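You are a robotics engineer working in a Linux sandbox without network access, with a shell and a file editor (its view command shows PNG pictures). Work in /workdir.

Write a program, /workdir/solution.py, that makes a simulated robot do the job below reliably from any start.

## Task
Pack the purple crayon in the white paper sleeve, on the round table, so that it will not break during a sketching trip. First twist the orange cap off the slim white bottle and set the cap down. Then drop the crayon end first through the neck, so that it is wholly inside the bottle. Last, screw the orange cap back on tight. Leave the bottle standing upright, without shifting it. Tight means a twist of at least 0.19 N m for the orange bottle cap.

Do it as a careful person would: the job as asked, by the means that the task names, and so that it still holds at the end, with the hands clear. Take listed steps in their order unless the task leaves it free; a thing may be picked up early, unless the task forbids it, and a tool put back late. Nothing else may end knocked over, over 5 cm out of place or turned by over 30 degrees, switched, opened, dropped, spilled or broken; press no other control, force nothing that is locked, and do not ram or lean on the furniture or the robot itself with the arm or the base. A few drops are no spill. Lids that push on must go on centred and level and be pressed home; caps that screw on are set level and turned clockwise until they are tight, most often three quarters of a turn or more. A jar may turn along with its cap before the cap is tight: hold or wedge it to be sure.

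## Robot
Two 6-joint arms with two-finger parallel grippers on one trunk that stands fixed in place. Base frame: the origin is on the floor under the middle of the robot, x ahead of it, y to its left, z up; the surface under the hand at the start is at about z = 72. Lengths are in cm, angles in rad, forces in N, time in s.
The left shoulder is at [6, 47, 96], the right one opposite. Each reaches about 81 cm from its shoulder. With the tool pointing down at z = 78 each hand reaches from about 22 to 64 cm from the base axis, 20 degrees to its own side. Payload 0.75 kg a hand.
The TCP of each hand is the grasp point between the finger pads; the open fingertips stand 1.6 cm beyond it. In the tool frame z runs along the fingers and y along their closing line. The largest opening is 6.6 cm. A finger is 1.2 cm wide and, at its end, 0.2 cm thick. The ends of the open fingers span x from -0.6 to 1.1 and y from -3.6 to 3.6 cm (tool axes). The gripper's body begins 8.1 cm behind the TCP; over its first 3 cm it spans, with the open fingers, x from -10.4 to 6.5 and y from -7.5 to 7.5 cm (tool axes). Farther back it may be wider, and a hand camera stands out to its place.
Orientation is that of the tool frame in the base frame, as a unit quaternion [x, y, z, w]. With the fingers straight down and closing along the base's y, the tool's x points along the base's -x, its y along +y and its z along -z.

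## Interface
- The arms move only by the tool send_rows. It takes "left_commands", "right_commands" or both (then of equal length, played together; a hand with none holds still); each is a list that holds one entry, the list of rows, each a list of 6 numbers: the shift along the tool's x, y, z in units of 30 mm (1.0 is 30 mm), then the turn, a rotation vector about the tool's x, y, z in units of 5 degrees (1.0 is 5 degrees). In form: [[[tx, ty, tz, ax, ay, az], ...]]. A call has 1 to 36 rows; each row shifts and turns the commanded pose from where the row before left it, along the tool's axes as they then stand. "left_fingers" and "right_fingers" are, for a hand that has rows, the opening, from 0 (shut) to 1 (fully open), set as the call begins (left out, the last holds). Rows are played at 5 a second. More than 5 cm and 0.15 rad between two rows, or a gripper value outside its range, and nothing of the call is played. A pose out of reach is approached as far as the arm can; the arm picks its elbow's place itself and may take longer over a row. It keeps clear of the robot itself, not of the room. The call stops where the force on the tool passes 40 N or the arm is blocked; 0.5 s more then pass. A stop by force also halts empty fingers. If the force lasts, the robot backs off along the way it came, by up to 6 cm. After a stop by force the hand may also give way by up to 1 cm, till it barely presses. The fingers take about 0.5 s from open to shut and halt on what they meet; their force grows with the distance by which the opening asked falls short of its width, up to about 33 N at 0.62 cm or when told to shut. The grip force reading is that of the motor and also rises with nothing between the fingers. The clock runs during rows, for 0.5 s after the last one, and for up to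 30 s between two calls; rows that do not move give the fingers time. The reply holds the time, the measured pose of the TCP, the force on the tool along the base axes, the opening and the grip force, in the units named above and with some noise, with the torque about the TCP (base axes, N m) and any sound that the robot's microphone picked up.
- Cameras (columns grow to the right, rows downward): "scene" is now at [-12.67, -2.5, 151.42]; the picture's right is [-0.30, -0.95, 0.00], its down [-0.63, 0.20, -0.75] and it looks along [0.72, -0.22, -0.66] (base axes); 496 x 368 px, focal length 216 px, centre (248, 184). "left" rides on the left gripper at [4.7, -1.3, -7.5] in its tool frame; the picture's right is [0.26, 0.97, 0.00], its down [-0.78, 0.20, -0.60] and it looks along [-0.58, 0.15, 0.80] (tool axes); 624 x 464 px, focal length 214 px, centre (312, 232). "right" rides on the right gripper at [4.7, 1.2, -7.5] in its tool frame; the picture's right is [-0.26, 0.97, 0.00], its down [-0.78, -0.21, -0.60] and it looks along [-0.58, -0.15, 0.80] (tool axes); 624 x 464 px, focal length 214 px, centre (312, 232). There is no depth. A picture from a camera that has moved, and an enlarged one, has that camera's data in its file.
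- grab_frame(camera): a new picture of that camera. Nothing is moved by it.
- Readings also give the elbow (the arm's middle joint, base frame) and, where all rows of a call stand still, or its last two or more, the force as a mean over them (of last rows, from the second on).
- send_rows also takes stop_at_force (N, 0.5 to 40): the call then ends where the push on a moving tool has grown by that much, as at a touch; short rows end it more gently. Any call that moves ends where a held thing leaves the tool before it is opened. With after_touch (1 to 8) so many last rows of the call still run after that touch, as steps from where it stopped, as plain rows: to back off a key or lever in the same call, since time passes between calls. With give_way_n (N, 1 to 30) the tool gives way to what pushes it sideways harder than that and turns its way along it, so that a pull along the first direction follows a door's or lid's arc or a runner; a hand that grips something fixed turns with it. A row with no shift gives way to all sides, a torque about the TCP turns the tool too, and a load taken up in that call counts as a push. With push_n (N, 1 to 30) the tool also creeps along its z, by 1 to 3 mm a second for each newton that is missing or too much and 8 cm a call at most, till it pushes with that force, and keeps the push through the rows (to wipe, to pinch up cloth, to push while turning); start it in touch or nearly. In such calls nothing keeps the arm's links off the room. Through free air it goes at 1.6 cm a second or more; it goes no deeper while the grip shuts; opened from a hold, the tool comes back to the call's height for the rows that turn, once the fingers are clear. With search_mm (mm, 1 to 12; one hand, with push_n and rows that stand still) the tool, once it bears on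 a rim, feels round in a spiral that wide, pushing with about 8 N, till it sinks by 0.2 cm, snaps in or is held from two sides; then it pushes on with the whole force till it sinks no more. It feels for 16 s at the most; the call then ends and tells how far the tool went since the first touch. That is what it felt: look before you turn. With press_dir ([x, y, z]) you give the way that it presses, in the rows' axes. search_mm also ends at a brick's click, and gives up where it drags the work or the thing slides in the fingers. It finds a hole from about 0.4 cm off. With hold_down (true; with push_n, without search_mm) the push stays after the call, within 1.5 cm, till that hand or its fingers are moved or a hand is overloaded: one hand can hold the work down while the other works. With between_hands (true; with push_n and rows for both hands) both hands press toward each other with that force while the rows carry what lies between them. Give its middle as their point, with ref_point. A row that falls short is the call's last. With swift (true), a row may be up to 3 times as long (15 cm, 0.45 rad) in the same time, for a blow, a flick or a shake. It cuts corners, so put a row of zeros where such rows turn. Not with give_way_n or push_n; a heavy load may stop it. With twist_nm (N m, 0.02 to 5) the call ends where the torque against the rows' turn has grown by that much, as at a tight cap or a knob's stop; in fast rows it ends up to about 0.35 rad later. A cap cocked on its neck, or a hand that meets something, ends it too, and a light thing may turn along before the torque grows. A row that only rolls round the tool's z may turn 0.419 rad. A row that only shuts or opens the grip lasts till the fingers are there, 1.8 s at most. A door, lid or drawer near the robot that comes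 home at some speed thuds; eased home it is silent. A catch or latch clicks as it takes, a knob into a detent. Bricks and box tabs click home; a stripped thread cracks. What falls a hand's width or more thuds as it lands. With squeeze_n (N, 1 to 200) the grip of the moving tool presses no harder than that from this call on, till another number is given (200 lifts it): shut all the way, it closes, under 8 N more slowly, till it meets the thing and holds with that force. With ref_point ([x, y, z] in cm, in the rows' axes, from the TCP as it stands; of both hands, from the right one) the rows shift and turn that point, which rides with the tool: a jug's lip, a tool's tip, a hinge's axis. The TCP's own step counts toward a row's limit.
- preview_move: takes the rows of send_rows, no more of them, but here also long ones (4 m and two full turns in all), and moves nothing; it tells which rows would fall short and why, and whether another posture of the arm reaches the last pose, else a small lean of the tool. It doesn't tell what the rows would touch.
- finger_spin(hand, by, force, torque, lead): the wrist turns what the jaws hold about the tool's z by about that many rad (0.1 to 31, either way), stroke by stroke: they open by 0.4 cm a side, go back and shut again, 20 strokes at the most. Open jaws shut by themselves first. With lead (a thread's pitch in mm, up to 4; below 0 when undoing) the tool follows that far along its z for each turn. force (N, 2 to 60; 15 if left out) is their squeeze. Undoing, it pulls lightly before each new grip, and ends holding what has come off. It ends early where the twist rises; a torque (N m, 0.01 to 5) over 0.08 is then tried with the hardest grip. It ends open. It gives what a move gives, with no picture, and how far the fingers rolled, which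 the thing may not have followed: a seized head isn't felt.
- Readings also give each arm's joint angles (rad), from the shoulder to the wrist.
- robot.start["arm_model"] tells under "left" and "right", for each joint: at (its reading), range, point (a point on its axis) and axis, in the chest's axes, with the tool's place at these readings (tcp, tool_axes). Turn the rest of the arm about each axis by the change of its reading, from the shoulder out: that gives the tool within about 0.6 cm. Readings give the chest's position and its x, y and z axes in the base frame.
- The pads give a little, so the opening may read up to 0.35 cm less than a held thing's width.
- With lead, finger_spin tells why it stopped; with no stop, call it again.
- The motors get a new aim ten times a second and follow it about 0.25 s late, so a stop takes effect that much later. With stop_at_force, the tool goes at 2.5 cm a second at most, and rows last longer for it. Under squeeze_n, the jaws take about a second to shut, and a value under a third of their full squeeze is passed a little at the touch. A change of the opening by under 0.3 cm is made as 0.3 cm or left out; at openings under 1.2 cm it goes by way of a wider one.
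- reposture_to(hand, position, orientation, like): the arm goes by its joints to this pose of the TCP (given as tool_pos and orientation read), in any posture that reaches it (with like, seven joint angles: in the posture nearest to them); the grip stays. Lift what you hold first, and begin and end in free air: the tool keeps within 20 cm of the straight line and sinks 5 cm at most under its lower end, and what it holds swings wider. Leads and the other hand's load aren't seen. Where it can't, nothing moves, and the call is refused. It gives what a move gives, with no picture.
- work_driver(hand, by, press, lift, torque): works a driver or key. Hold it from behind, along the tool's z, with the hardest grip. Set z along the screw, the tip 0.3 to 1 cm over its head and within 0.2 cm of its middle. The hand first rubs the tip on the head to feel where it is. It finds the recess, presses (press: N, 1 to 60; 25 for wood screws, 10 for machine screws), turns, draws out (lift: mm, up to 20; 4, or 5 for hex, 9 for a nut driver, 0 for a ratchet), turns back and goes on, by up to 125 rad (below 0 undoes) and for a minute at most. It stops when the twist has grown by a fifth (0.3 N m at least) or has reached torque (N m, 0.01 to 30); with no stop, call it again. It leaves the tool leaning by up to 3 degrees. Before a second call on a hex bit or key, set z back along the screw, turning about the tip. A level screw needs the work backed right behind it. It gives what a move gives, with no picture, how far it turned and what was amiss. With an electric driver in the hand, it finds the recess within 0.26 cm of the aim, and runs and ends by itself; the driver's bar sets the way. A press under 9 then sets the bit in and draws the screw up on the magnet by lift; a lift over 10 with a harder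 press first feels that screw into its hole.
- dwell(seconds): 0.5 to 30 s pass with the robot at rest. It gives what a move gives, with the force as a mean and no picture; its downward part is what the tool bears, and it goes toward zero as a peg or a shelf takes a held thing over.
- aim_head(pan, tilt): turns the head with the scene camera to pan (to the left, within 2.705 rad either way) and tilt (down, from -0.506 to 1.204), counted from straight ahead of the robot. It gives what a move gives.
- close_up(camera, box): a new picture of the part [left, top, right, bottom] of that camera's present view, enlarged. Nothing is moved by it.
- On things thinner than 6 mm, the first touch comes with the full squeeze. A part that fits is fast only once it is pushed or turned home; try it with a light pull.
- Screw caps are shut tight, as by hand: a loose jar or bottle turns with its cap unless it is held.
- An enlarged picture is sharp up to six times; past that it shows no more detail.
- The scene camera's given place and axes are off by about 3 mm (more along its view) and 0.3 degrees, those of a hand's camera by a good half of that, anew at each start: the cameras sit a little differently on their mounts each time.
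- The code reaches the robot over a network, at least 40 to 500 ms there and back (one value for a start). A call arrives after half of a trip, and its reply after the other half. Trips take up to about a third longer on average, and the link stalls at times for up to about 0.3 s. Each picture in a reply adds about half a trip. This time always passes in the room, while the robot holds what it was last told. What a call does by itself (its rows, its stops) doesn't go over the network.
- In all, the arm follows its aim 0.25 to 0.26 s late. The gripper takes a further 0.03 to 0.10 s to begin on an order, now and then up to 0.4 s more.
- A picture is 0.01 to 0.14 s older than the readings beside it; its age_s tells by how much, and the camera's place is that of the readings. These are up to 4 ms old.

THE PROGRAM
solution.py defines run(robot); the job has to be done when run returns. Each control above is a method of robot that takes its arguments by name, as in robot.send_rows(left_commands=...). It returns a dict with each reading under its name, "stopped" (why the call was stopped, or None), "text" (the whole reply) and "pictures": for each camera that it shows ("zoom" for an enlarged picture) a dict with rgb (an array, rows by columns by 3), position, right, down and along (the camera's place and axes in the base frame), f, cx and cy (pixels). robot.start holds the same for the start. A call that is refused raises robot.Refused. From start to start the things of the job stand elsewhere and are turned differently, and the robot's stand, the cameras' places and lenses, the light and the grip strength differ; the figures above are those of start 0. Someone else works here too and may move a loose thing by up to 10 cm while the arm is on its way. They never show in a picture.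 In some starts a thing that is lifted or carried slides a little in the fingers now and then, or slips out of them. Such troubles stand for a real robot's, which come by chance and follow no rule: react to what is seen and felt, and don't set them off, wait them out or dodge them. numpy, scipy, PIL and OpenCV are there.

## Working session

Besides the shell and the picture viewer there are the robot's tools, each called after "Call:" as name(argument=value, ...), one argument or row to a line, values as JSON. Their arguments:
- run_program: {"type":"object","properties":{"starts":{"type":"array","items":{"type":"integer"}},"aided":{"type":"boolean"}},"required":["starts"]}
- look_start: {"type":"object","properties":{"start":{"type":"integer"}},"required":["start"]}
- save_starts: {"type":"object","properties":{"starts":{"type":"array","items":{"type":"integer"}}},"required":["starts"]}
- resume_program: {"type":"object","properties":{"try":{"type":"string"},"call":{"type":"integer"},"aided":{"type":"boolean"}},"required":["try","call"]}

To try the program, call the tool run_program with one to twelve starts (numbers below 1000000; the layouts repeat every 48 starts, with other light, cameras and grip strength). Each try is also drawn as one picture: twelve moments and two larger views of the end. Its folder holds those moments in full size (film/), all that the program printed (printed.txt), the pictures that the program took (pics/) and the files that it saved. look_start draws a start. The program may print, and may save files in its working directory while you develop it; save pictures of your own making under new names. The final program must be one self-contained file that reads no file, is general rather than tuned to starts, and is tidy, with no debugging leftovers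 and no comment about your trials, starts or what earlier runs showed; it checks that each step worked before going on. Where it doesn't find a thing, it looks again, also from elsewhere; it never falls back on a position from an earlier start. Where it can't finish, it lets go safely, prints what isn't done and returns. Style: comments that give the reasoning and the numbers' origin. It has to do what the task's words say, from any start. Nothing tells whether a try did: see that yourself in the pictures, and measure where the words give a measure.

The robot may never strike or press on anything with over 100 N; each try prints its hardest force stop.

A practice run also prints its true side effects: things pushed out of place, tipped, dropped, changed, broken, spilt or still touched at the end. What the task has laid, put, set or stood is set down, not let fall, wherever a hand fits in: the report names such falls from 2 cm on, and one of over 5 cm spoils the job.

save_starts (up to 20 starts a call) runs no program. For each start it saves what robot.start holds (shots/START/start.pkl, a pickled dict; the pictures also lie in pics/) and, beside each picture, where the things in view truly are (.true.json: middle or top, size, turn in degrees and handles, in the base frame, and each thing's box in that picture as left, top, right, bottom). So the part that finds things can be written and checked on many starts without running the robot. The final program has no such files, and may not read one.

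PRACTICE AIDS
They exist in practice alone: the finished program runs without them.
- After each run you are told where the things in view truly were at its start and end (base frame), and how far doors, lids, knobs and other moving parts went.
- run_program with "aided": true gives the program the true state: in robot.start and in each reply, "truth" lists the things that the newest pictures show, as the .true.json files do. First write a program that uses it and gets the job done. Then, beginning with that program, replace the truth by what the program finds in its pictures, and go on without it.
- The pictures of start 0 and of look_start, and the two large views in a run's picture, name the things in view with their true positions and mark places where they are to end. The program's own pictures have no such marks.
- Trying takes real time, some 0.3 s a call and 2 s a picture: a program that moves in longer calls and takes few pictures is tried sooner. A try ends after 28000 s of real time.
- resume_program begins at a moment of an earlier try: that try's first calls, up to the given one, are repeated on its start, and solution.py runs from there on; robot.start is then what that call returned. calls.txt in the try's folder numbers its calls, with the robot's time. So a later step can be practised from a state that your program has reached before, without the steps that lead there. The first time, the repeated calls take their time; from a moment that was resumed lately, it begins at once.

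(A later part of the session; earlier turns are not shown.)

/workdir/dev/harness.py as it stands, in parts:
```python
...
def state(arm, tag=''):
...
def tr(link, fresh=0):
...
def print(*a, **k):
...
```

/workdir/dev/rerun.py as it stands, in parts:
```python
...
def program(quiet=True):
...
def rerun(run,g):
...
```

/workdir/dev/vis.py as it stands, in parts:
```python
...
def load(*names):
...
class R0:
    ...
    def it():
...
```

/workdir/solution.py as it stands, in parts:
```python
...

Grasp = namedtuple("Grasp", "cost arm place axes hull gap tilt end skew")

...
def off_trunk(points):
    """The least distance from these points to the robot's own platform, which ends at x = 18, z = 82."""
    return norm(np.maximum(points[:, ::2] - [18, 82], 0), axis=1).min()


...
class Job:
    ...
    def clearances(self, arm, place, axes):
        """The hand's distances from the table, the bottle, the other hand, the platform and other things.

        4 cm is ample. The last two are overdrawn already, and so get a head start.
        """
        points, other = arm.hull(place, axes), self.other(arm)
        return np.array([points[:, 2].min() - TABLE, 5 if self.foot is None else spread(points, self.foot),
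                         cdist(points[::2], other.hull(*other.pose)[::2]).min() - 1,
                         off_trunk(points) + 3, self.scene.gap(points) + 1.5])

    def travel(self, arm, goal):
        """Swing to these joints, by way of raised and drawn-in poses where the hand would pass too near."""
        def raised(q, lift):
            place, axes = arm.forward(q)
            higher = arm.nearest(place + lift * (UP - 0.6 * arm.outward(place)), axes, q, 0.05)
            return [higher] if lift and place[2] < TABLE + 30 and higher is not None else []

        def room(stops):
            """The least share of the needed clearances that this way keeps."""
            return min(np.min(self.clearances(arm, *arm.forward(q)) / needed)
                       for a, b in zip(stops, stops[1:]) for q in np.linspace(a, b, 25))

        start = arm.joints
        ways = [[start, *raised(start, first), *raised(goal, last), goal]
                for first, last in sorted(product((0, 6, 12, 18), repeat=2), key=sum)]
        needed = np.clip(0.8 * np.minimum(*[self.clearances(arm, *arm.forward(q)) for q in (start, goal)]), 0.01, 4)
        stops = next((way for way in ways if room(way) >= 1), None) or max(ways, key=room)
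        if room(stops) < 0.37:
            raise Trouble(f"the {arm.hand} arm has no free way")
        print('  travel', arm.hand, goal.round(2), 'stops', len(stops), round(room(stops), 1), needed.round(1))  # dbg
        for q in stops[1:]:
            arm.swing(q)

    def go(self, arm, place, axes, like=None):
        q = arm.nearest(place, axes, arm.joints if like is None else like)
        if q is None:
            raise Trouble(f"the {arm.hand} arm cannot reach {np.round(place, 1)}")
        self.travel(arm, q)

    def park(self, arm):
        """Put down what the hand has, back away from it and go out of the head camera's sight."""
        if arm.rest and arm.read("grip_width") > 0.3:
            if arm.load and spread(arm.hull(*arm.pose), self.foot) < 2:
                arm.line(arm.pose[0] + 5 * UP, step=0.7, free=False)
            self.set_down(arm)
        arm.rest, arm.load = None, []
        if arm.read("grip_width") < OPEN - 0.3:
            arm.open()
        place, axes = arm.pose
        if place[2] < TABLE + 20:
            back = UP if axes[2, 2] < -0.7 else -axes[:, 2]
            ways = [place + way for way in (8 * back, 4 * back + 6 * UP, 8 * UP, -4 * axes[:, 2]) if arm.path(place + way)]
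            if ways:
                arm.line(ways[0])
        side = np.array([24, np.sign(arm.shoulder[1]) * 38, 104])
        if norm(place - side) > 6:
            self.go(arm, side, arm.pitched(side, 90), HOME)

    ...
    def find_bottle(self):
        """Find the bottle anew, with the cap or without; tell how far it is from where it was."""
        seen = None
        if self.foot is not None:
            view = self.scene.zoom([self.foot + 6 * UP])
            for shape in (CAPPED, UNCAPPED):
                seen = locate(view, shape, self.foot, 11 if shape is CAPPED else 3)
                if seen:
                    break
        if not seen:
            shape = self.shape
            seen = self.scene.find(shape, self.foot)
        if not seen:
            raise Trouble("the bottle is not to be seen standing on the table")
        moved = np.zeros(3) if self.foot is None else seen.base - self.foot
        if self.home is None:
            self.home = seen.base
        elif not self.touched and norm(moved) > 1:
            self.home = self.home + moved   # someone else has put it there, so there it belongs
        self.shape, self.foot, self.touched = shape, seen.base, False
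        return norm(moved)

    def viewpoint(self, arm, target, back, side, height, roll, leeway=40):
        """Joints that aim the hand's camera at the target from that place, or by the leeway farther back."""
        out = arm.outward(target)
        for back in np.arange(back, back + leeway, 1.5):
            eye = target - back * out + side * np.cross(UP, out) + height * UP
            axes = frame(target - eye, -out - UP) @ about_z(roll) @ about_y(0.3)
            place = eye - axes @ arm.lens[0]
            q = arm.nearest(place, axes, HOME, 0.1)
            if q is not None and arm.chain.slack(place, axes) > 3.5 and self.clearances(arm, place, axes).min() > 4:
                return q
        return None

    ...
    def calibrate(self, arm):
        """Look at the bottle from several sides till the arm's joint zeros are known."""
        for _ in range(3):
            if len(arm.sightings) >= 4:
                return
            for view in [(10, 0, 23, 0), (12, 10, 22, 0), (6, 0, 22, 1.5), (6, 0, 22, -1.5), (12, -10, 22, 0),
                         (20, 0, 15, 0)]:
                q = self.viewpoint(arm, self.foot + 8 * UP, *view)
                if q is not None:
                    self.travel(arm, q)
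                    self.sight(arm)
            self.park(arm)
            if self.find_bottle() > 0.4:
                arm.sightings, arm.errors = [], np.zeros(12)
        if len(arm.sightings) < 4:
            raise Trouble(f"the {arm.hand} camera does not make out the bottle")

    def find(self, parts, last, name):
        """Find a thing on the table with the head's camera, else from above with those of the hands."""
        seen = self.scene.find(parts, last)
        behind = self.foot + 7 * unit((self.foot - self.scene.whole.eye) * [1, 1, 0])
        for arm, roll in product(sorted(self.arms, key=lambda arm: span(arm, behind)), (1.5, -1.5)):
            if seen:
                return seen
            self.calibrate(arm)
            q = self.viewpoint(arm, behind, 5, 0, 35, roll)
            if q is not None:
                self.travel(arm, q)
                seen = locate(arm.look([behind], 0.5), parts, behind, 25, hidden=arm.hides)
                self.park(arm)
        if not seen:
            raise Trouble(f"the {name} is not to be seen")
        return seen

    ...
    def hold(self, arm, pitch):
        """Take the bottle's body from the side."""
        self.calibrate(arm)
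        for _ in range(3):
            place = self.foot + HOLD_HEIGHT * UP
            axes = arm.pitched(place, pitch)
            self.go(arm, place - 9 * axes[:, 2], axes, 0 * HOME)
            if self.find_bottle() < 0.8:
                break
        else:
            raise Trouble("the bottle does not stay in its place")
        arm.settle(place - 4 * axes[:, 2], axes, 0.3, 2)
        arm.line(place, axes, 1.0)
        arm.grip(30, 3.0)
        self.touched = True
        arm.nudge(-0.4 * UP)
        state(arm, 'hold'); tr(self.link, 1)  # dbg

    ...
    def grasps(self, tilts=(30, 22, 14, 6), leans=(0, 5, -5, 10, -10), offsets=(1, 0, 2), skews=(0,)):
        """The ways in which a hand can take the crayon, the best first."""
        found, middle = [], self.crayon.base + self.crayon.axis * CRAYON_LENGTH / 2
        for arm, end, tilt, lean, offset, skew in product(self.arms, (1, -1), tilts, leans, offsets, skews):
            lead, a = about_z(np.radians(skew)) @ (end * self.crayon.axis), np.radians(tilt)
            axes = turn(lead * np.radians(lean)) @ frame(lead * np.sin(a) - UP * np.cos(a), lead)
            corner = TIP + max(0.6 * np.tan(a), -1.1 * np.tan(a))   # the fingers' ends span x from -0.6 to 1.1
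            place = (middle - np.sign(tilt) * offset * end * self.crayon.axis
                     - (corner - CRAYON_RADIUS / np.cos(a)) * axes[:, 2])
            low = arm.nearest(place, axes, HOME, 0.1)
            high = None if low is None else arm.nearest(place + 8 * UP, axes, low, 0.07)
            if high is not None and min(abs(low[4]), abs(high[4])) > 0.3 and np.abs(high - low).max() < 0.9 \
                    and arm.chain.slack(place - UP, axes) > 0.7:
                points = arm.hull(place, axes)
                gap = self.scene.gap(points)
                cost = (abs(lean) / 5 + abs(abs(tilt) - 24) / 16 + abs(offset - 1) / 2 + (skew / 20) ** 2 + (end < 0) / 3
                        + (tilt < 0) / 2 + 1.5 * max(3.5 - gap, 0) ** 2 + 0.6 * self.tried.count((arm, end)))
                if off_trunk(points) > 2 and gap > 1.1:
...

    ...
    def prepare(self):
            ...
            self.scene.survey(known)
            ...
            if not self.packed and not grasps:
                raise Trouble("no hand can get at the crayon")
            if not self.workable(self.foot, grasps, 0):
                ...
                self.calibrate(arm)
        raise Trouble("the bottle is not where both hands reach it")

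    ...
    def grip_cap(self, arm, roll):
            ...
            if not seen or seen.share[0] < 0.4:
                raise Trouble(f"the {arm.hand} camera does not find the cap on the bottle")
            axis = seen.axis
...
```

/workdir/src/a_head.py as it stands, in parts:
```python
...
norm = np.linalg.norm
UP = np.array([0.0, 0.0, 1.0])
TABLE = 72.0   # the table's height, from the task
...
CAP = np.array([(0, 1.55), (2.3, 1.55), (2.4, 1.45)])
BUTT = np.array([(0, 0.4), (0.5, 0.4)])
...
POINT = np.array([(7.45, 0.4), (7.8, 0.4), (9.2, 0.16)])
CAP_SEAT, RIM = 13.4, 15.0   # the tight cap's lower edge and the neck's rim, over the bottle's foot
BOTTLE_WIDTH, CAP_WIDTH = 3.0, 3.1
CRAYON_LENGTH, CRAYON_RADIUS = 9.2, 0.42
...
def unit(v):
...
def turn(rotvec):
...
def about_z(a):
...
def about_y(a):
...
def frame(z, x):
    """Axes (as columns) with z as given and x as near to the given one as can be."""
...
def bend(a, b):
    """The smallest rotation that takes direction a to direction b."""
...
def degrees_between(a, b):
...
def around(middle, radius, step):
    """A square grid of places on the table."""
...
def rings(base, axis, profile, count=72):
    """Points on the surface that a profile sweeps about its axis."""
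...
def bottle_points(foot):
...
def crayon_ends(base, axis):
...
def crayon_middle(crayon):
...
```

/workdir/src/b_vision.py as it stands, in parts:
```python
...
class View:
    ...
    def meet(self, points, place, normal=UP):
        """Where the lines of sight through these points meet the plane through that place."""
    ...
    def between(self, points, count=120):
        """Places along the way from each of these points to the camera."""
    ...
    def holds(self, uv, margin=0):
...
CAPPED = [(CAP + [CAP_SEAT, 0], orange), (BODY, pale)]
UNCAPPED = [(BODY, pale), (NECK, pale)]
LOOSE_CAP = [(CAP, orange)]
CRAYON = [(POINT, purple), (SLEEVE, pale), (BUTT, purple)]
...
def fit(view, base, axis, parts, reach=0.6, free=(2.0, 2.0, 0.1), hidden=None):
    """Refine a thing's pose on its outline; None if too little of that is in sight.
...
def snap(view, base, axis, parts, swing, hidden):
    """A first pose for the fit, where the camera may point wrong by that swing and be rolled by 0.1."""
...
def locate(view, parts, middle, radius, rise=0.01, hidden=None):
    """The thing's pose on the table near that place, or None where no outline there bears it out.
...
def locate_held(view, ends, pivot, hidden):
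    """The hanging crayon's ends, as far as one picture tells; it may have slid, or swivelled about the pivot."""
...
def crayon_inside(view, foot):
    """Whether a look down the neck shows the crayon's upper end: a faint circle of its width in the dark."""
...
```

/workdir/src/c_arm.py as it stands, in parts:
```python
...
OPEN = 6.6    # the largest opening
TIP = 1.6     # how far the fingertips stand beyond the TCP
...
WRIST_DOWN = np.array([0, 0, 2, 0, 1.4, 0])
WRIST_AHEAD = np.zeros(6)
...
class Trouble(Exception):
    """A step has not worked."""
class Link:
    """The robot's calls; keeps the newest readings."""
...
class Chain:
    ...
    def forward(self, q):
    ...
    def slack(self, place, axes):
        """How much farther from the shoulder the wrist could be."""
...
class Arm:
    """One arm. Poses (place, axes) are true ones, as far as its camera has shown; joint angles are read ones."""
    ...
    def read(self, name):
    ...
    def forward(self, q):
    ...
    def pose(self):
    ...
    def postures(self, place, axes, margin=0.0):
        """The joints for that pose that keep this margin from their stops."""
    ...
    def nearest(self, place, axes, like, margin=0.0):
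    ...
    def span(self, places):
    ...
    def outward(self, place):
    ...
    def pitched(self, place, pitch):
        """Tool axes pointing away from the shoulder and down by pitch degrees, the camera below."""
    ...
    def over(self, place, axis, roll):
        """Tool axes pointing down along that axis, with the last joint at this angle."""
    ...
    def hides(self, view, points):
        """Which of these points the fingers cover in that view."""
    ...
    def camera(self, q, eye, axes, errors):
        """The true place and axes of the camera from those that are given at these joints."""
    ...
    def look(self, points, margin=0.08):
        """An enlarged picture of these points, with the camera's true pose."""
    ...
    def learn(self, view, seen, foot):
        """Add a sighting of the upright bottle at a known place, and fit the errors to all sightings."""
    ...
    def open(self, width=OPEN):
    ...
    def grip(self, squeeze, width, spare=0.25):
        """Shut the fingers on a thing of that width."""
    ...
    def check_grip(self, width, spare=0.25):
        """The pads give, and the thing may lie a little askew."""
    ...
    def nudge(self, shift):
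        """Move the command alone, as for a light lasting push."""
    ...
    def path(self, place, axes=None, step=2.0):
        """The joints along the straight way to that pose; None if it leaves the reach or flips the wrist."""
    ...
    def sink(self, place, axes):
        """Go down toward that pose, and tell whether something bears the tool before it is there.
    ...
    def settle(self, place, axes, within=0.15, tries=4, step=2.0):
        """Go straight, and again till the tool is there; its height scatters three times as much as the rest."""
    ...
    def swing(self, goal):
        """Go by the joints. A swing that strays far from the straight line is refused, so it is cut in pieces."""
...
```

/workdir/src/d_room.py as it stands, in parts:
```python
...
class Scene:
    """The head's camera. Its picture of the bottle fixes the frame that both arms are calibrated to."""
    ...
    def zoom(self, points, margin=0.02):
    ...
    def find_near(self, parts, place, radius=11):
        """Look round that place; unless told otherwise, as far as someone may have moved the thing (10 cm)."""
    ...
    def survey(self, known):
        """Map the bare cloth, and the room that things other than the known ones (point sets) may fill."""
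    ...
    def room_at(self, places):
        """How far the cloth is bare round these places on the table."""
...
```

```bash
cd /workdir; sed -n 361,710p src/e_job.py; cat dev/harness.py dev/full.py dev/rerun.py dev/sum.sh
```

```text
    def beside(self, points, holder=None):
        """How far these points are from the bottle, and from that hand once it holds the bottle."""
        if holder is None:
            return spread(points, self.foot)
        held = self.foot + HOLD_HEIGHT * UP
        return min(spread(points, self.foot), cdist(points, holder.hull(held, holder.pitched(held, HOLD_PITCH))).min() - 1)

    def cap_spot(self, turner, holder):
        """A pose in which the turner sets the cap on bare cloth, toward the table's middle."""
        places = around(self.foot, 24, 1.5)
        cost = 0.15 * norm(places - self.scene.centre, axis=1) + 0.1 * norm(places - self.foot, axis=1)
        cost -= np.minimum(self.scene.room_at(places), 7) + 10 * (span(turner, places) < 54)
        if not self.packed:
            middle = self.crayon.base + self.crayon.axis * CRAYON_LENGTH / 2
            cost -= 0.5 * np.minimum(norm(places - middle, axis=1), 18)
        for place in places[np.argsort(cost)] + CAP_GRIP * UP:
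            if 30 < span(turner, place) < 54 and norm(place - self.foot) > 12:
                axes = turner.over(place, UP, -STROKE)
                points = turner.hull(place, axes)
                if self.beside(points, holder) > 5 and min(self.scene.gap(points), off_trunk(points)) > 3:
                    self.cap = self.spot = place - CAP_GRIP * UP
                    return place, axes
        raise Trouble("there is no bare place for the cap")

    def regrip(self, arm, roll):
        """Let go of the cap, turn the wrist to this angle and take the cap again."""
        arm.open(4.5)
        arm.roll(roll - arm.joints[5], 0.4)
        arm.grip(30, 3.1)

    def uncap(self):
        self.prepare()
        if self.shape is UNCAPPED:
            return
        turner, holder = self.roles(self.foot)
        spot = self.cap_spot(turner, holder)
        self.hold(holder, HOLD_PITCH)
        axis = self.grip_cap(turner, STROKE)
        turner.nudge(-axis)
        for _ in range(3):
            turner.roll(-0.2, 0.07)
        turner.nudge(axis)
        state(turner, 'broke'); tr(self.link, 1)  # dbg
        turner.roll(0.6 - 2 * STROKE, 0.25, rise=0.8 * PITCH)
        self.regrip(turner, 0)
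        turner.roll(-STROKE, 0.25, rise=0.4 * PITCH)
        state(turner, 'undone'); tr(self.link, 1)  # dbg
        place, axes = turner.pose
        turner.line(place + 1.2 * axis, axes, 0.4, free=False)
        state(turner, 'lifted'); state(holder); tr(self.link, 1)  # dbg
        turner.rest, turner.load = spot, [np.array([0, 0, CAP_GRIP])]
        turner.line(place + 2.6 * axis, axes, 0.7, free=False)
        turner.line(place + 6 * axis - 3 * turner.outward(place), axes, free=False)
        turner.check_grip(3.1)
        self.set_down(turner)
        self.clear()
        self.find_bottle()
        tr(self.link)  # dbg
        if self.shape is not UNCAPPED:
            raise Trouble("the cap is still on the bottle")

    def pick_cap(self, arm, roll):
        base = self.cap
        self.go(arm, base + 8 * UP, arm.over(base + 8 * UP, UP, roll), HOME)
        for height in (3.0, CAP_GRIP):
            seen = locate(arm.look([base], 0.35), LOOSE_CAP, base, 3, 0.4, arm.hides)
            if not seen or norm(seen.base - self.cap) > 2:
                raise Trouble("the cap is not where it was")
            base = seen.base
            arm.settle(base + height * UP, arm.over(base + height * UP, UP, roll), 0.15 if height < 3 else 0.4)
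        arm.grip(30, 3.1)
        state(arm, 'cap picked'); tr(self.link, 1)  # dbg
        arm.rest = place, axes = arm.pose
        arm.load = [axes.T @ (base - place)]
        arm.line(place + 6 * UP, free=False)

    def fetch_cap(self, turner, holder):
        """Hold the bottle and pick up the cap; where it has come to lie badly for that, move it first."""
        def hull(roll):
            places = self.cap + np.outer([CAP_GRIP, CAP_GRIP + 6], UP)
            return np.vstack([turner.hull(place, turner.over(place, UP, roll)) for place in places])

        if self.spot is None or norm(self.cap - self.spot) > 2.5 or self.beside(hull(-STROKE), holder) < 2.5:
            self.pick_cap(turner, max(np.linspace(-STROKE, STROKE, 15), key=lambda roll:
                                      min(self.beside(hull(roll)), self.scene.gap(hull(roll)), off_trunk(hull(roll)))))
            turner.rest = self.cap_spot(turner, holder)
            self.park(turner)
        self.hold(holder, HOLD_PITCH)
        self.pick_cap(turner, -STROKE)

    def seat_cap(self, arm):
        """Set the held cap over the neck, with the hand's camera on both."""
        place = self.foot + (RIM + 3.5 + CAP_GRIP) * UP - 2 * arm.outward(self.foot)
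        self.go(arm, place, arm.over(place, UP, -STROKE))
        base, axis, misses = self.foot, UP, 0

        def hidden(view, points):
            sight = points[:, None] + np.linspace(0, 1, 120)[:, None] * (view.eye - points)[:, None] - cap.base
            height = sight @ cap.axis
            inside = (np.abs(height - 1.2) < 1.3) & (np.sum(sight ** 2, -1) - height ** 2 < 1.65 ** 2)
            return inside.any(1) | arm.hides(view, points)

        for _ in range(12):
            arm.check_grip(3.1)
            place, axes = arm.pose
            rim = place + axes @ arm.load[0]
            view = arm.look(np.vstack([rings(base, axis, [(0, 1.5)], 8), rings(rim, UP, CAP, 8)]))
            cap = fit(view, rim, -axes[:, 2], LOOSE_CAP, 0.6, (0.3, 0.3, 0.02 + 0.02 * misses), arm.hides)
            body = cap and fit(view, base, axis, UNCAPPED, 0.6, (0.5, 0.2, 0.03), hidden)
            if not body or cap.share[0] < 0.4 or body.share[0] < 0.4:
                raise Trouble("the camera does not show cap and bottle")
            arm.load, (base, axis) = [axes.T @ (cap.base - place)], body[:2]
            height = (cap.base - base) @ axis
            # after a miss, try a little nearer to the shoulder or farther off, where the camera judges worst
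            aim = base + (-0.08, -0.2, 0.08, -0.08)[misses] * arm.outward(base)
            off = cap.base - aim - height * axis
            print('  seat', misses, arm.load[0].round(2), np.degrees((axes.T @ cap.axis)[:2]).round(1), 'off', off.round(2), round(height, 2), base.round(2), np.degrees(axis[:2]).round(1), cap.share.round(2), body.share.round(2)); tr(self.link)  # dbg
            axes = arm.over(base + (RIM + CAP_GRIP) * axis, axis, -STROKE)
            start = aim - axes @ arm.load[0]
            if norm(off) > 0.15 or height > RIM + 1.2:
                arm.settle(start + (RIM + 0.6) * axis, axes, 0.12, 2, 1.0)
                continue
            for height in (RIM - 0.3, RIM - 0.8, CAP_SEAT + 0.2, CAP_SEAT - 0.3):
                if arm.sink(start + height * axis, axes):
                    break
            sunk = (arm.pose[0] - start) @ axis
            state(arm, 'seated %.2f' % sunk); tr(self.link, 1)  # dbg
            if sunk < RIM - 0.9:
                arm.rest, arm.load = None, []
                return self.regrip(arm, -STROKE)   # let go, so that the cap lies level on its thread
            arm.line(start + (RIM + 0.6) * axis, axes, 0.7, free=False)
            misses += 1
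            if misses == 4:
                break
        raise Trouble("the cap does not go over the neck")

    def tighten(self, arm):
        """Turn the cap clockwise; tell after how many rad it was tight, or None if it never was."""
        turned, twists = 0.0, [0.0]
        while twists[-1] < 0.38 and np.sum(np.array(twists) > 0.28) < 5:
            if turned > 12:
                return None
            if arm.joints[5] > STROKE - 0.2:
                self.regrip(arm, -STROKE)
            step = 0.3 if twists[-1] < 0.15 else 0.08
            arm.roll(step, 0.1, rise=-step * PITCH / 2 / np.pi)
            turned += step
            twists.append(arm.read("moment")[2])
            print('   turn %.2f twist %.2f z %.2f' % (turned, twists[-1], arm.pose[0][2]), arm.read('contact_force'))  # dbg
        tr(self.link, 1)  # dbg
        arm.roll(-0.05, 0.1)
        return turned

    def recap(self):
        self.prepare()
        turner, holder = self.roles(self.foot)
        fresh = self.shape is UNCAPPED
        if fresh:
            self.fetch_cap(turner, holder)
            self.seat_cap(turner)
        else:
            self.hold(holder, HOLD_PITCH)
            self.grip_cap(turner, -STROKE)
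        turned = self.tighten(turner)
        if turned is None or fresh and turned < 3.3:
            self.uncap()
            raise Trouble("the cap has not run down its thread")
        self.clear()
        self.find_bottle()
        tr(self.link)  # dbg
        if self.shape is not CAPPED:
            raise Trouble("the cap is not on the bottle")

    def put_back(self):
        self.clear()
        self.find_bottle()
        if norm(self.foot - self.home) > 0.6:
            self.carry(self.home)
        tr(self.link)  # dbg
        if norm(self.foot - self.home) > 0.6:
            raise Trouble("the bottle is not yet in its place")

    # --- the crayon

    def grip_crayon(self, grasp):
        arm, crayon, place, axes = grasp.arm, self.crayon, grasp.place, grasp.axes
        self.tried.append((arm, grasp.end))
        askew = np.tan(np.radians(abs(grasp.skew)))
        self.go(arm, place + (8 * UP if grasp.tilt > 0 else 4 * UP - 5 * axes[:, 2]), axes, HOME)
        for height in (3.0, 1.0):
            middle = crayon.base + crayon.axis * CRAYON_LENGTH / 2
            view = arm.look([crayon.base, crayon.base + crayon.axis * CRAYON_LENGTH], 0.15)
            seen = locate(view, CRAYON, middle, 6, 0.4, arm.hides)
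            if not seen or norm(seen.base - crayon.base) > 2 or angle(seen.axis, crayon.axis) > 8:
                raise Trouble("the crayon is not where it was")
            spin = bend(crayon.axis, seen.axis)
            crayon, place, axes = seen, seen.base + spin @ (place - crayon.base), spin @ axes
            if height == 1.0:
                arm.open(2.4 + 2 * askew)
            arm.settle(place + height * UP, axes, 0.3)
        arm.lower(place, axes)
        arm.grip(10, 2 * CRAYON_RADIUS, 0.25 + askew)
        state(arm, 'crayon'); tr(self.link, 1)  # dbg
        return crayon

    def watch(self, watcher, arm):
        """One look at the crayon over the bottle: the view, and the crayon's ends as far as it tells."""
        arm.check_grip(2 * CRAYON_RADIUS)
        place, axes = arm.pose
        ends, mouth = place + arm.load @ axes.T, self.foot + RIM * UP

        def hands(view, points):
            return arm.hides(view, points) | watcher.hides(view, points)

        view = watcher.look([*ends, mouth - 6 * UP], 0.1)
        bottle = fit(view, self.foot, UP, UNCAPPED, 0.8, (0.3, 0.3, 0.015), hands)
        shift = bottle and mouth - bottle.base - RIM * bottle.axis
        print('  watch', bottle and (shift.round(2), bottle.share.round(2)))  # dbg
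        if not bottle or bottle.share.mean() < 0.4 or norm(shift) > 1.5:
            raise Trouble(f"the {watcher.hand} camera does not make out the bottle's mouth")
        view.eye = view.eye + shift   # now the picture shows the mouth where it is taken to be
        seen = locate_held(view, ends, place, lambda view, points: hands(view, points)
                           | (points[:, 2] < mouth[2]) & (norm(view.meet(points, mouth) - mouth, axis=1) > 0.85))
        if seen is None:
            raise Trouble("the crayon is not to be seen over the bottle")
        return view, view.meet(seen, ends[0], (view.eye - mouth) * [1, 1, 0])

    def gauge(self, watcher, arm, stands):
        """Measure the crayon's ends in depth too, by looks from both stands; the watcher is at the first."""
        first, line = self.watch(watcher, arm)
        stands.reverse()
        self.travel(watcher, stands[0])
        second, ends = self.watch(watcher, arm)
        ends = second.meet(ends, first.eye, np.cross(*(line - first.eye)))
        place, axes = arm.pose
        print('  in hand', np.round(arm.load, 2).tolist(), '->', ((ends - place) @ axes).round(2).tolist(), 'mid', (ends.mean(0) - self.foot - RIM * UP).round(2), 'lean', np.degrees(unit(ends[1] - ends[0])[:2]).round(1), 'cross', round(angle((first.eye - place) * [1, 1, 0], (second.eye - place) * [1, 1, 0]))); tr(self.link, 1)  # dbg
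        arm.load = list((ends - place) @ axes)
        return ends

    def stands(self, watcher):
        """Two postures from which the camera sees the mouth, as far round from each other as the arm gets."""
        found = []
        for a in np.radians(np.arange(-45, 46, 7.5)):
            ways = (self.viewpoint(watcher, self.foot + (RIM + 3) * UP, far * np.cos(a), far * np.sin(a), height, 0, 1)
                    for far, height in ((20, 14), (24, 12), (16, 18)))
            found += [q for q in ways if q is not None][:1]
        if len(found) < 4:
            raise Trouble(f"the {watcher.hand} camera has no room to look from two sides")
        return [found[0], found[-1]]

    def upright(self, arm, grasp, yaw, goal):
        """The tool's pose that has the crayon hang straight down with its lower end at the goal."""
        upper, lower = arm.load[::grasp.end]
        axes = about_z(np.radians(yaw)) @ arm.pitched(goal, grasp.tilt)
        axes = bend(axes @ (lower - upper), -UP) @ axes
        return goal - axes @ lower, axes

    def pack(self):
        self.clear()
        self.find_bottle()
        if not self.scene.find(CRAYON, self.crayon.base) and self.look_in():
            self.packed = True   # it slipped from the fingers, but into the neck
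            return
        grasps = [grasp for grasp in self.prepare() if spread(grasp.hull, self.foot) > 2.2]
        grasp = min(grasps, key=lambda grasp: grasp.cost - 0.5 * min(spread(grasp.hull, self.foot), 5))
        arm = grasp.arm
        print('grasp', arm.hand, grasp.cost, grasp.tilt, grasp.end, spread(grasp.hull, self.foot))  # dbg
        crayon = self.grip_crayon(grasp)
        arm.rest = place, axes = arm.pose
        arm.load = [axes.T @ (crayon.base + s * crayon.axis - place) * [1, 0, 1] for s in (0, CRAYON_LENGTH)]
        arm.line(place + 8 * UP, step=1.0, free=False)
        mouth, watcher = self.foot + RIM * UP, self.other(arm)

        def steers(yaw):
            poses = [self.upright(arm, grasp, yaw, mouth + height * UP) for height in (4, -3)]
            joints = [arm.nearest(*pose, 0 * HOME, 0.1) for pose in poses]
            return min(-1 if q is None else min(abs(q[4]), 0.35, q[2] - 0.3) for q in joints)

        yaw = max((0, 15, -15, 25, -25), key=steers)
        self.go(arm, *self.upright(arm, grasp, yaw, mouth + 4 * UP), 0 * HOME)
        stands = self.stands(watcher)
        self.travel(watcher, stands[0])
        self.gauge(watcher, arm, stands)
        for _ in range(6):
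            arm.settle(*self.upright(arm, grasp, yaw, mouth + 1.2 * UP))
            lower = self.gauge(watcher, arm, stands)[::grasp.end][1]
            if norm((lower - mouth)[:2]) > 0.25:
                continue
            self.touched = True
            if not arm.sink(*self.upright(arm, grasp, yaw, mouth - 1.5 * UP)):
                lower = self.watch(watcher, arm)[1][::grasp.end][1]
                print('  dipped', (lower - mouth).round(2)); tr(self.link, 1)  # dbg
                if lower[2] < mouth[2] - 0.6 and norm((lower - mouth)[:2]) < 0.8:
                    break
            arm.line(arm.pose[0] + 2.5 * UP, step=0.7, free=False)
        else:
            raise Trouble("the crayon does not go into the neck")
        depth = np.clip((arm.pose[0] - lower)[2] - TIP - 1.2, 1.5, 3)
        arm.line(*self.upright(arm, grasp, yaw, mouth - depth * UP), 0.7, free=False)
        state(arm, 'inserted'); tr(self.link, 1)  # dbg
        arm.rest = None
        arm.open(3)
        self.packed = True
        self.clear()
        self.find_bottle()
        if not self.look_in() and self.scene.find(CRAYON):
            self.packed = False
            raise Trouble("the crayon has fallen beside the bottle")

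    def look_in(self):
        """Look straight down the neck; with the camera on the far side, the arm need not stretch."""
        arm, mouth = self.roles(self.foot)[0], self.foot + RIM * UP
        for roll in (2.6, -2.6, 1.5):
            q = self.viewpoint(arm, mouth, 0, 0, 16, roll, 1)
            if q is not None:
                self.travel(arm, q)
                arm.settle(*arm.forward(q), 0.3, 2)
                view = arm.look([mouth], 0.05)
                self.park(arm)
                return crayon_inside(view, self.foot)
        return False


def attempt(step, tries=5):
    for _ in range(tries):
        try:
            step()
            return True
        except Exception as trouble:
            import traceback; isinstance(trouble, Trouble) or print('CRASH', traceback.format_exc())  # dbg
            print(f"{step.__name__}: {trouble}")
    return False


def run(robot):
    job = Job(robot)
    left = [(job.uncap, "take the cap off"), (job.pack, "drop the crayon in"), (job.recap, "screw the cap on tight")]
    while left and attempt(left[0][0]):
        print('== done', left[0][1])  # dbg
        left.pop(0)
    if job.home is not None and not attempt(job.put_back):
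        left.append((job.put_back, "leave the bottle standing in its place"))
    if not attempt(job.clear):
        left.append((job.clear, "take the hands away"))
    print("Not done: " + "; ".join(name for _, name in left) if left else "The crayon is packed and the cap is tight.")


import pickle as _pk, time as _tm
np.set_printoptions(suppress=True, precision=2, linewidth=200)
class Rec:
    def __init__(s, robot):
        s._r = robot; s.start = robot.start; s.Refused = robot.Refused; s.log = [('start','',{},dict(robot.start))]; s.notes = []
    def __getattr__(s, name):
        f = getattr(s._r, name)
        def g(**k):
            r = f(**k)
            s.log.append((name, '', k, {a: (b if a != 'pictures' else {c: dict(d) for c, d in b.items()}) for a, b in r.items()}))
            extra = [l for l in r['text'].split('\n') if not l.startswith(('left_', 'right_', 'chest', 'head', 'time', 'stops so')) and 'joints allow' not in l and 'of its own' not in l and name!='grab_frame']
            if extra or r.get('stopped'): print('  #%d %s' % (len(s.log) - 1, name), r.get('stopped'), extra)
            return r
        return g
    def save(s):
        _pk.dump(s.log, open('log.pkl', 'wb')); _pk.dump(s.notes, open('notes.pkl', 'wb'))
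def _note(s, *a): s.robot.notes.append((len(s.robot.log) - 1,) + a)
Link.note = _note
def truth(r): return {x['name']: x for x in r['truth']}
def state(arm, tag=''):
    print('#%d' % (len(arm.link.robot.log) - 1), tag, arm.hand, 't', arm.link.now['time_s'], 'pos', arm.pose[0], 'F', arm.read('contact_force'), 'M', arm.read('moment'), 'w', arm.read('grip_width'), arm.read('grip_force'), 'q', arm.read('joint angles'))
def restore(robot, run, n):
    log = _pk.load(open('/workdir/runs/%s/log.pkl' % run, 'rb'))[:n + 1]
    now = robot.start; robot.start = log[0][3]; robot.log = log
    link = Link(robot); arms = {h: Arm(link, h) for h in ('left', 'right')}
    for name, _, k, r in log[1:]:
        link.now.update({a: b for a, b in r.items() if b is not None})
        if name == 'reposture_to': arms[k['hand']].aim = np.array(k['position']), Rotation.from_quat(k['orientation']).as_matrix()
        if name == 'send_rows':
            for h, a in arms.items():
                for row in k.get(h + '_commands', [[]])[0]:
                    p, R = a.aim; a.aim = p + R @ np.array(row[:3]) * 3, R @ turn(np.radians(np.array(row[3:]) * 5))
    link.now.update({a: b for a, b in now.items() if b is not None})
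    return link, arms['left'], arms['right']
def tr(link, fresh=0):
    if 'truth' not in link.now: return
    if fresh: link('grab_frame', camera='scene')
    T = truth(link.now)
    print('   truth', [(k[:6], T[k]['centre'], T[k]['yaw'], T[k]['tilt']) for k in ('empty varnish bottle', 'orange bottle cap', 'crayon') if k in T])
import builtins as _bi
_dbg = open('dbg.txt', 'w') if __name__ != 'builtins' else None
def print(*a, **k):
    _bi.print(*[str(x).replace('array', '').replace('np.float64', '') for x in a], **k, file=_dbg, flush=True)

_run = run
def run(robot):
    robot=Rec(robot)
    try: _run(robot)
    finally: robot.save()
"""Run the present source against a logged try (replies come back in order)."""
import sys; sys.path.insert(0,'/workdir/dev')
from vis import *
class End(BaseException): pass
class Fake:
    class Refused(Exception): pass
    def __init__(s,run):
        s.all=pickle.load(open(f'/workdir/runs/{run}/log.pkl','rb')); s.start=s.all[0][3]; s.log=s.all[:1]; s.notes=[]
    def __getattr__(s,name):
        def g(**k):
            if len(s.log)>=len(s.all): raise End('log ends')
            e=s.all[len(s.log)]
            if e[0]!=name:
                if name=='reposture_to': raise s.Refused('x')
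                raise End(f'diverges at {len(s.log)}: {name} vs {e[0]}')
            if name=='reposture_to' and np.abs(np.subtract(k['like'],e[2]['like'])).max()>0.08: raise s.Refused('y')
            s.log.append(e); return e[3]
        return g
def program(quiet=True):
    src=''.join(open(f'/workdir/src/{n}.py').read() for n in 'a_head b_vision c_arm d_room e_job'.split())
    h=open('/workdir/dev/harness.py').read(); h=h[:h.index('import builtins')]
    g={}; exec(compile(src+h,'src','exec'),g)
    if quiet: g['print']=lambda *a,**k: None
    return g
def rerun(run,g):
    rb=Fake(run)
    try: g['run'](rb)
    except End as e: return str(e), rb
    return 'finished', rb
#!/bin/sh
# troubles, sounds, inside scores, seat and tighten summary of runs
for r in runs/$1*; do echo "== $r: $(tail -1 $r/dbg.txt | cut -c1-100)"; grep -E "^[a-z_]+: |CRASH|heard|stopped|inside|seated" $r/dbg.txt | cut -c1-${2:-60}; grep "   turn" $r/dbg.txt | tail -6 | awk '{printf "%s:%s ", $2,$4} END {print ""}'; done
```

```bash
cd /workdir; cat > src/e_job.py <<'EOF'


# ---------------------------------------------------------------- the job

STROKE = 2.8      # the last joint is turned this far either way, a little short of its stops
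THREAD = 0.3      # how far the cap rises in one turn
CAP_GRIP = 1.9    # the TCP over the cap's lower edge: the fingertips end just above that edge
ON_CAP = CAP_SEAT + CAP_GRIP
# The holding hand lies nearly level, as it reaches farthest so, and just high enough for its camera,
# which hangs below it, to clear the table.
HOLD_HEIGHT, HOLD_PITCH = 9.3, 8
OPEN_SPOT = np.array([39.0, 0.0, TABLE])   # both hands reach this place with ease

# A way to take the crayon. end (1: the point, -1: the butt) goes into the neck first. tilt leans the
# fingers toward that end, and skew turns them off the crayon's line (both in degrees).
Grasp = namedtuple("Grasp", "cost arm place axes hull gap tilt end skew")


def spread(points, foot):
    """The least distance from these points to a bottle that stands there."""
    return np.hypot(np.maximum(norm(points[:, :2] - foot[:2], axis=1) - CAP_WIDTH / 2, 0),
                    np.maximum(points[:, 2] - TABLE - 16, 0)).min()


def off_trunk(points):
    """The least distance from these points to the robot's own platform, which ends at x = 18, z = 82."""
    return norm(np.maximum(points[:, ::2] - [18, 82], 0), axis=1).min()


class Job:
    """The steps of the job, and what is known of its things."""

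    def __init__(self, robot):
        self.link = Link(robot)
        self.scene = Scene(self.link)
        self.arms = [Arm(self.link, "left"), Arm(self.link, "right")]
        self.shape = CAPPED            # how the bottle looked last
        self.foot = self.home = None   # where the bottle stands, and where it has to end
        self.touched = False           # whether a hand may have moved it since it was last seen
        self.cap = self.spot = None    # where the loose cap is, and where it was set down
        self.crayon = None
        self.packed = False
        self.tried = []                # the hands and ends with which the crayon has been taken

    # --- getting about

    def other(self, arm):
        return self.arms[arm is self.arms[0]]

    def roles(self, foot):
        """The nearer hand turns the cap, since a hand that points down reaches less far; the other holds."""
        return sorted(self.arms, key=lambda arm: arm.span(foot))

    def clearances(self, arm, place, axes):
        """The hand's distances from the table, the bottle, the other hand, the platform and other things.

        4 cm is ample. The last two are drawn too large already, and so get a head start.
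        """
        points, other = arm.hull(place, axes), self.other(arm)
        return np.array([points[:, 2].min() - TABLE, 5 if self.foot is None else spread(points, self.foot),
                         cdist(points[::2], other.hull(*other.pose)[::2]).min() - 1,
                         off_trunk(points) + 3, self.scene.gap(points) + 1.5])

    def travel(self, arm, goal):
        """Swing to these joints, by way of raised and drawn-in poses where the hand would pass too near."""
        def raised(q, lift):
            place, axes = arm.forward(q)
            higher = arm.nearest(place + lift * (UP - 0.6 * arm.outward(place)), axes, q, 0.05)
            return [higher] if lift and place[2] < TABLE + 30 and higher is not None else []

        def room(stops):
            """The least share of the needed clearances that this way keeps."""
            return min(np.min(self.clearances(arm, *arm.forward(q)) / needed)
                       for a, b in zip(stops, stops[1:]) for q in np.linspace(a, b, 25))

        start = arm.joints
        ways = [[start, *raised(start, first), *raised(goal, last), goal]
                for first, last in sorted(product((0, 6, 12, 18), repeat=2), key=sum)]
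        # no way can keep farther off than its own ends do
        needed = np.clip(0.8 * np.minimum(*[self.clearances(arm, *arm.forward(q)) for q in (start, goal)]), 0.01, 4)
        stops = next((way for way in ways if room(way) >= 1), None) or max(ways, key=room)
        if room(stops) < 0.37:   # 1.5 cm of the 4
            raise Trouble(f"the {arm.hand} arm has no free way")
        print('  travel', arm.hand, goal.round(2), 'stops', len(stops), round(room(stops), 1), needed.round(1))  # dbg
        for q in stops[1:]:
            arm.swing(q)

    def go(self, arm, place, axes, like=None):
        q = arm.nearest(place, axes, arm.joints if like is None else like)
        if q is None:
            raise Trouble(f"the {arm.hand} arm cannot reach {np.round(place, 1)}")
        self.travel(arm, q)

    def set_down(self, arm):
        """Lower what the hand carries till the table bears it, ease off and let go."""
        place, axes = arm.rest
        if arm.pose[0][2] > place[2] + 5:
            self.go(arm, place + 5 * UP, axes)
        arm.line(place + UP, axes)
        arm.lower(place, axes)
        arm.line(arm.pose[0], free=False)
        arm.rest = None
        arm.open()

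    def park(self, arm):
        """Put down what the hand has, back away from it and go out of the head camera's sight."""
        if arm.rest and arm.read("grip_width") > 0.3:
            if arm.load and spread(arm.hull(*arm.pose), self.foot) < 2:   # first up, off the neck
                arm.line(arm.pose[0] + 5 * UP, step=0.7, free=False)
            self.set_down(arm)
        arm.rest, arm.load = None, []
        if arm.read("grip_width") < OPEN - 0.3:
            arm.open()
        place, axes = arm.pose
        if place[2] < TABLE + 20:   # something may stand between the fingers
            back = UP if axes[2, 2] < -0.7 else -axes[:, 2]
            for way in (8 * back, 4 * back + 6 * UP, 8 * UP, -4 * axes[:, 2]):
                if arm.path(place + way):
                    arm.line(place + way)
                    break
        side = np.array([24, np.sign(arm.shoulder[1]) * 38, 104])
        if norm(place - side) > 6:
            self.go(arm, side, arm.pitched(side, 90), WRIST_DOWN)

    def clear(self):
        """Park both hands: first the steeper, upper one, while the other may still steady the bottle."""
        upper, lower = sorted(self.arms, key=lambda arm: arm.pose[1][2, 2])
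        try:
            self.park(upper)
        finally:
            self.park(lower)

    # --- finding things

    def find_bottle(self):
        """Find the bottle anew, with the cap or without; tell how far it is from where it was."""
        seen = None
        if self.foot is not None:
            view = self.scene.zoom([self.foot + 6 * UP])
            for shape, radius in ((CAPPED, 11), (UNCAPPED, 3)):   # white alone is too common to seek far
                seen = locate(view, shape, self.foot, radius)
                if seen:
                    break
        if not seen:
            shape = self.shape
            seen = self.scene.find(shape, self.foot)
        if not seen:
            raise Trouble("the bottle is not to be seen standing on the table")
        moved = np.zeros(3) if self.foot is None else seen.base - self.foot
        if self.home is None:
            self.home = seen.base
        elif not self.touched and norm(moved) > 1:
            self.home = self.home + moved   # someone else has put it there, so there it belongs
        self.shape, self.foot, self.touched = shape, seen.base, False
        return norm(moved)

    def viewpoint(self, arm, target, back, side, height, roll, leeway=40):
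        """Joints that aim the hand's camera at the target from that place, or by the leeway farther back."""
        out = arm.outward(target)
        for back in np.arange(back, back + leeway, 1.5):
            eye = target - back * out + side * np.cross(UP, out) + height * UP
            axes = frame(target - eye, -out - UP) @ about_z(roll) @ about_y(0.3)   # 0.3: it looks past the fingers
            place = eye - axes @ arm.lens[0]
            q = arm.nearest(place, axes, WRIST_DOWN, 0.1)
            if q is not None and arm.chain.slack(place, axes) > 3.5 and self.clearances(arm, place, axes).min() > 4:
                return q
        return None

    def sight(self, arm):
        """Let the arm learn from a look at the bottle; at first its camera may point wrong by 9 degrees."""
        new = len(arm.sightings) < 2
        view = arm.look(bottle_points(self.foot), 0.16 if new else 0.08)
        base, axis = snap(view, self.foot, UP, self.shape, 0.16 if new else 0.1, arm.hides)
        seen = fit(view, base, axis, self.shape, hidden=arm.hides)
        if seen and seen.share.min() > 0.4 and seen.share.mean() > 0.6:
            arm.learn(view, seen, self.foot)
        print('  sight', arm.hand, seen and ((seen.base + 10 * seen.axis - self.foot - 10 * UP).round(2), np.degrees(seen.axis[:2]).round(1), seen.share.round(2)), np.degrees(arm.errors[:6]).round(1), arm.errors[6:9].round(2))  # dbg

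    def calibrate(self, arm):
        """Look at the bottle from several sides, and with the wrist rolled, till the arm's errors are known."""
        for _ in range(3):
            if len(arm.sightings) >= 4:
                return
            for view in [(10, 0, 23, 0), (12, 10, 22, 0), (6, 0, 22, 1.5), (6, 0, 22, -1.5), (12, -10, 22, 0),
                         (20, 0, 15, 0)]:
                q = self.viewpoint(arm, self.foot + 8 * UP, *view)
                if q is not None:
                    self.travel(arm, q)
                    self.sight(arm)
            self.park(arm)
            if self.find_bottle() > 0.4:   # it was moved meanwhile, which spoils the sightings
                arm.sightings, arm.errors = [], np.zeros(12)
        if len(arm.sightings) < 4:
            raise Trouble(f"the {arm.hand} camera does not make out the bottle")

    def find(self, parts, last, name):
        """Find a thing with the head's camera, else with those of the hands, from above and behind the bottle."""
        seen = self.scene.find(parts, last)
        behind = self.foot + 7 * unit((self.foot - self.scene.whole.eye) * [1, 1, 0])
        for arm, roll in product(self.roles(behind), (1.5, -1.5)):
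            if seen:
                return seen
            self.calibrate(arm)
            q = self.viewpoint(arm, behind, 5, 0, 35, roll)
            if q is not None:
                self.travel(arm, q)
                seen = locate(arm.look([behind], 0.5), parts, behind, 25, hidden=arm.hides)
                self.park(arm)
        if not seen:
            raise Trouble(f"the {name} is not to be seen")
        return seen

    def take_stock(self):
        """Find what lies loose, and map the rest of the table."""
        known = [bottle_points(self.foot)]
        if self.shape is UNCAPPED:
            self.cap = self.find(LOOSE_CAP, self.cap, "cap").base
            known.append(rings(self.cap, UP, CAP, 8))
        else:
            self.cap = None
        if not self.packed:
            self.crayon = self.find(CRAYON, self.crayon and self.crayon.base, "crayon")
            known.append(rings(self.crayon.base, self.crayon.axis, np.vstack([BUTT, POINT]), 8))
        self.scene.survey(known)

    # --- the bottle

    def hold(self, arm, pitch):
        """Take the bottle's body from the side, and keep it down on the table."""
        self.calibrate(arm)
        for _ in range(3):
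            place = self.foot + HOLD_HEIGHT * UP
            axes = arm.pitched(place, pitch)
            self.go(arm, place - 9 * axes[:, 2], axes, WRIST_AHEAD)
            if self.find_bottle() < 0.8:   # the open fingers have 1.8 cm to spare on either side
                break
        else:
            raise Trouble("the bottle does not stay in its place")
        arm.settle(place - 4 * axes[:, 2], axes, 0.3, 2)
        arm.line(place, axes, 1.0)
        arm.grip(30, BOTTLE_WIDTH)
        self.touched = True
        arm.nudge(-0.4 * UP)
        state(arm, 'hold'); tr(self.link, 1)  # dbg

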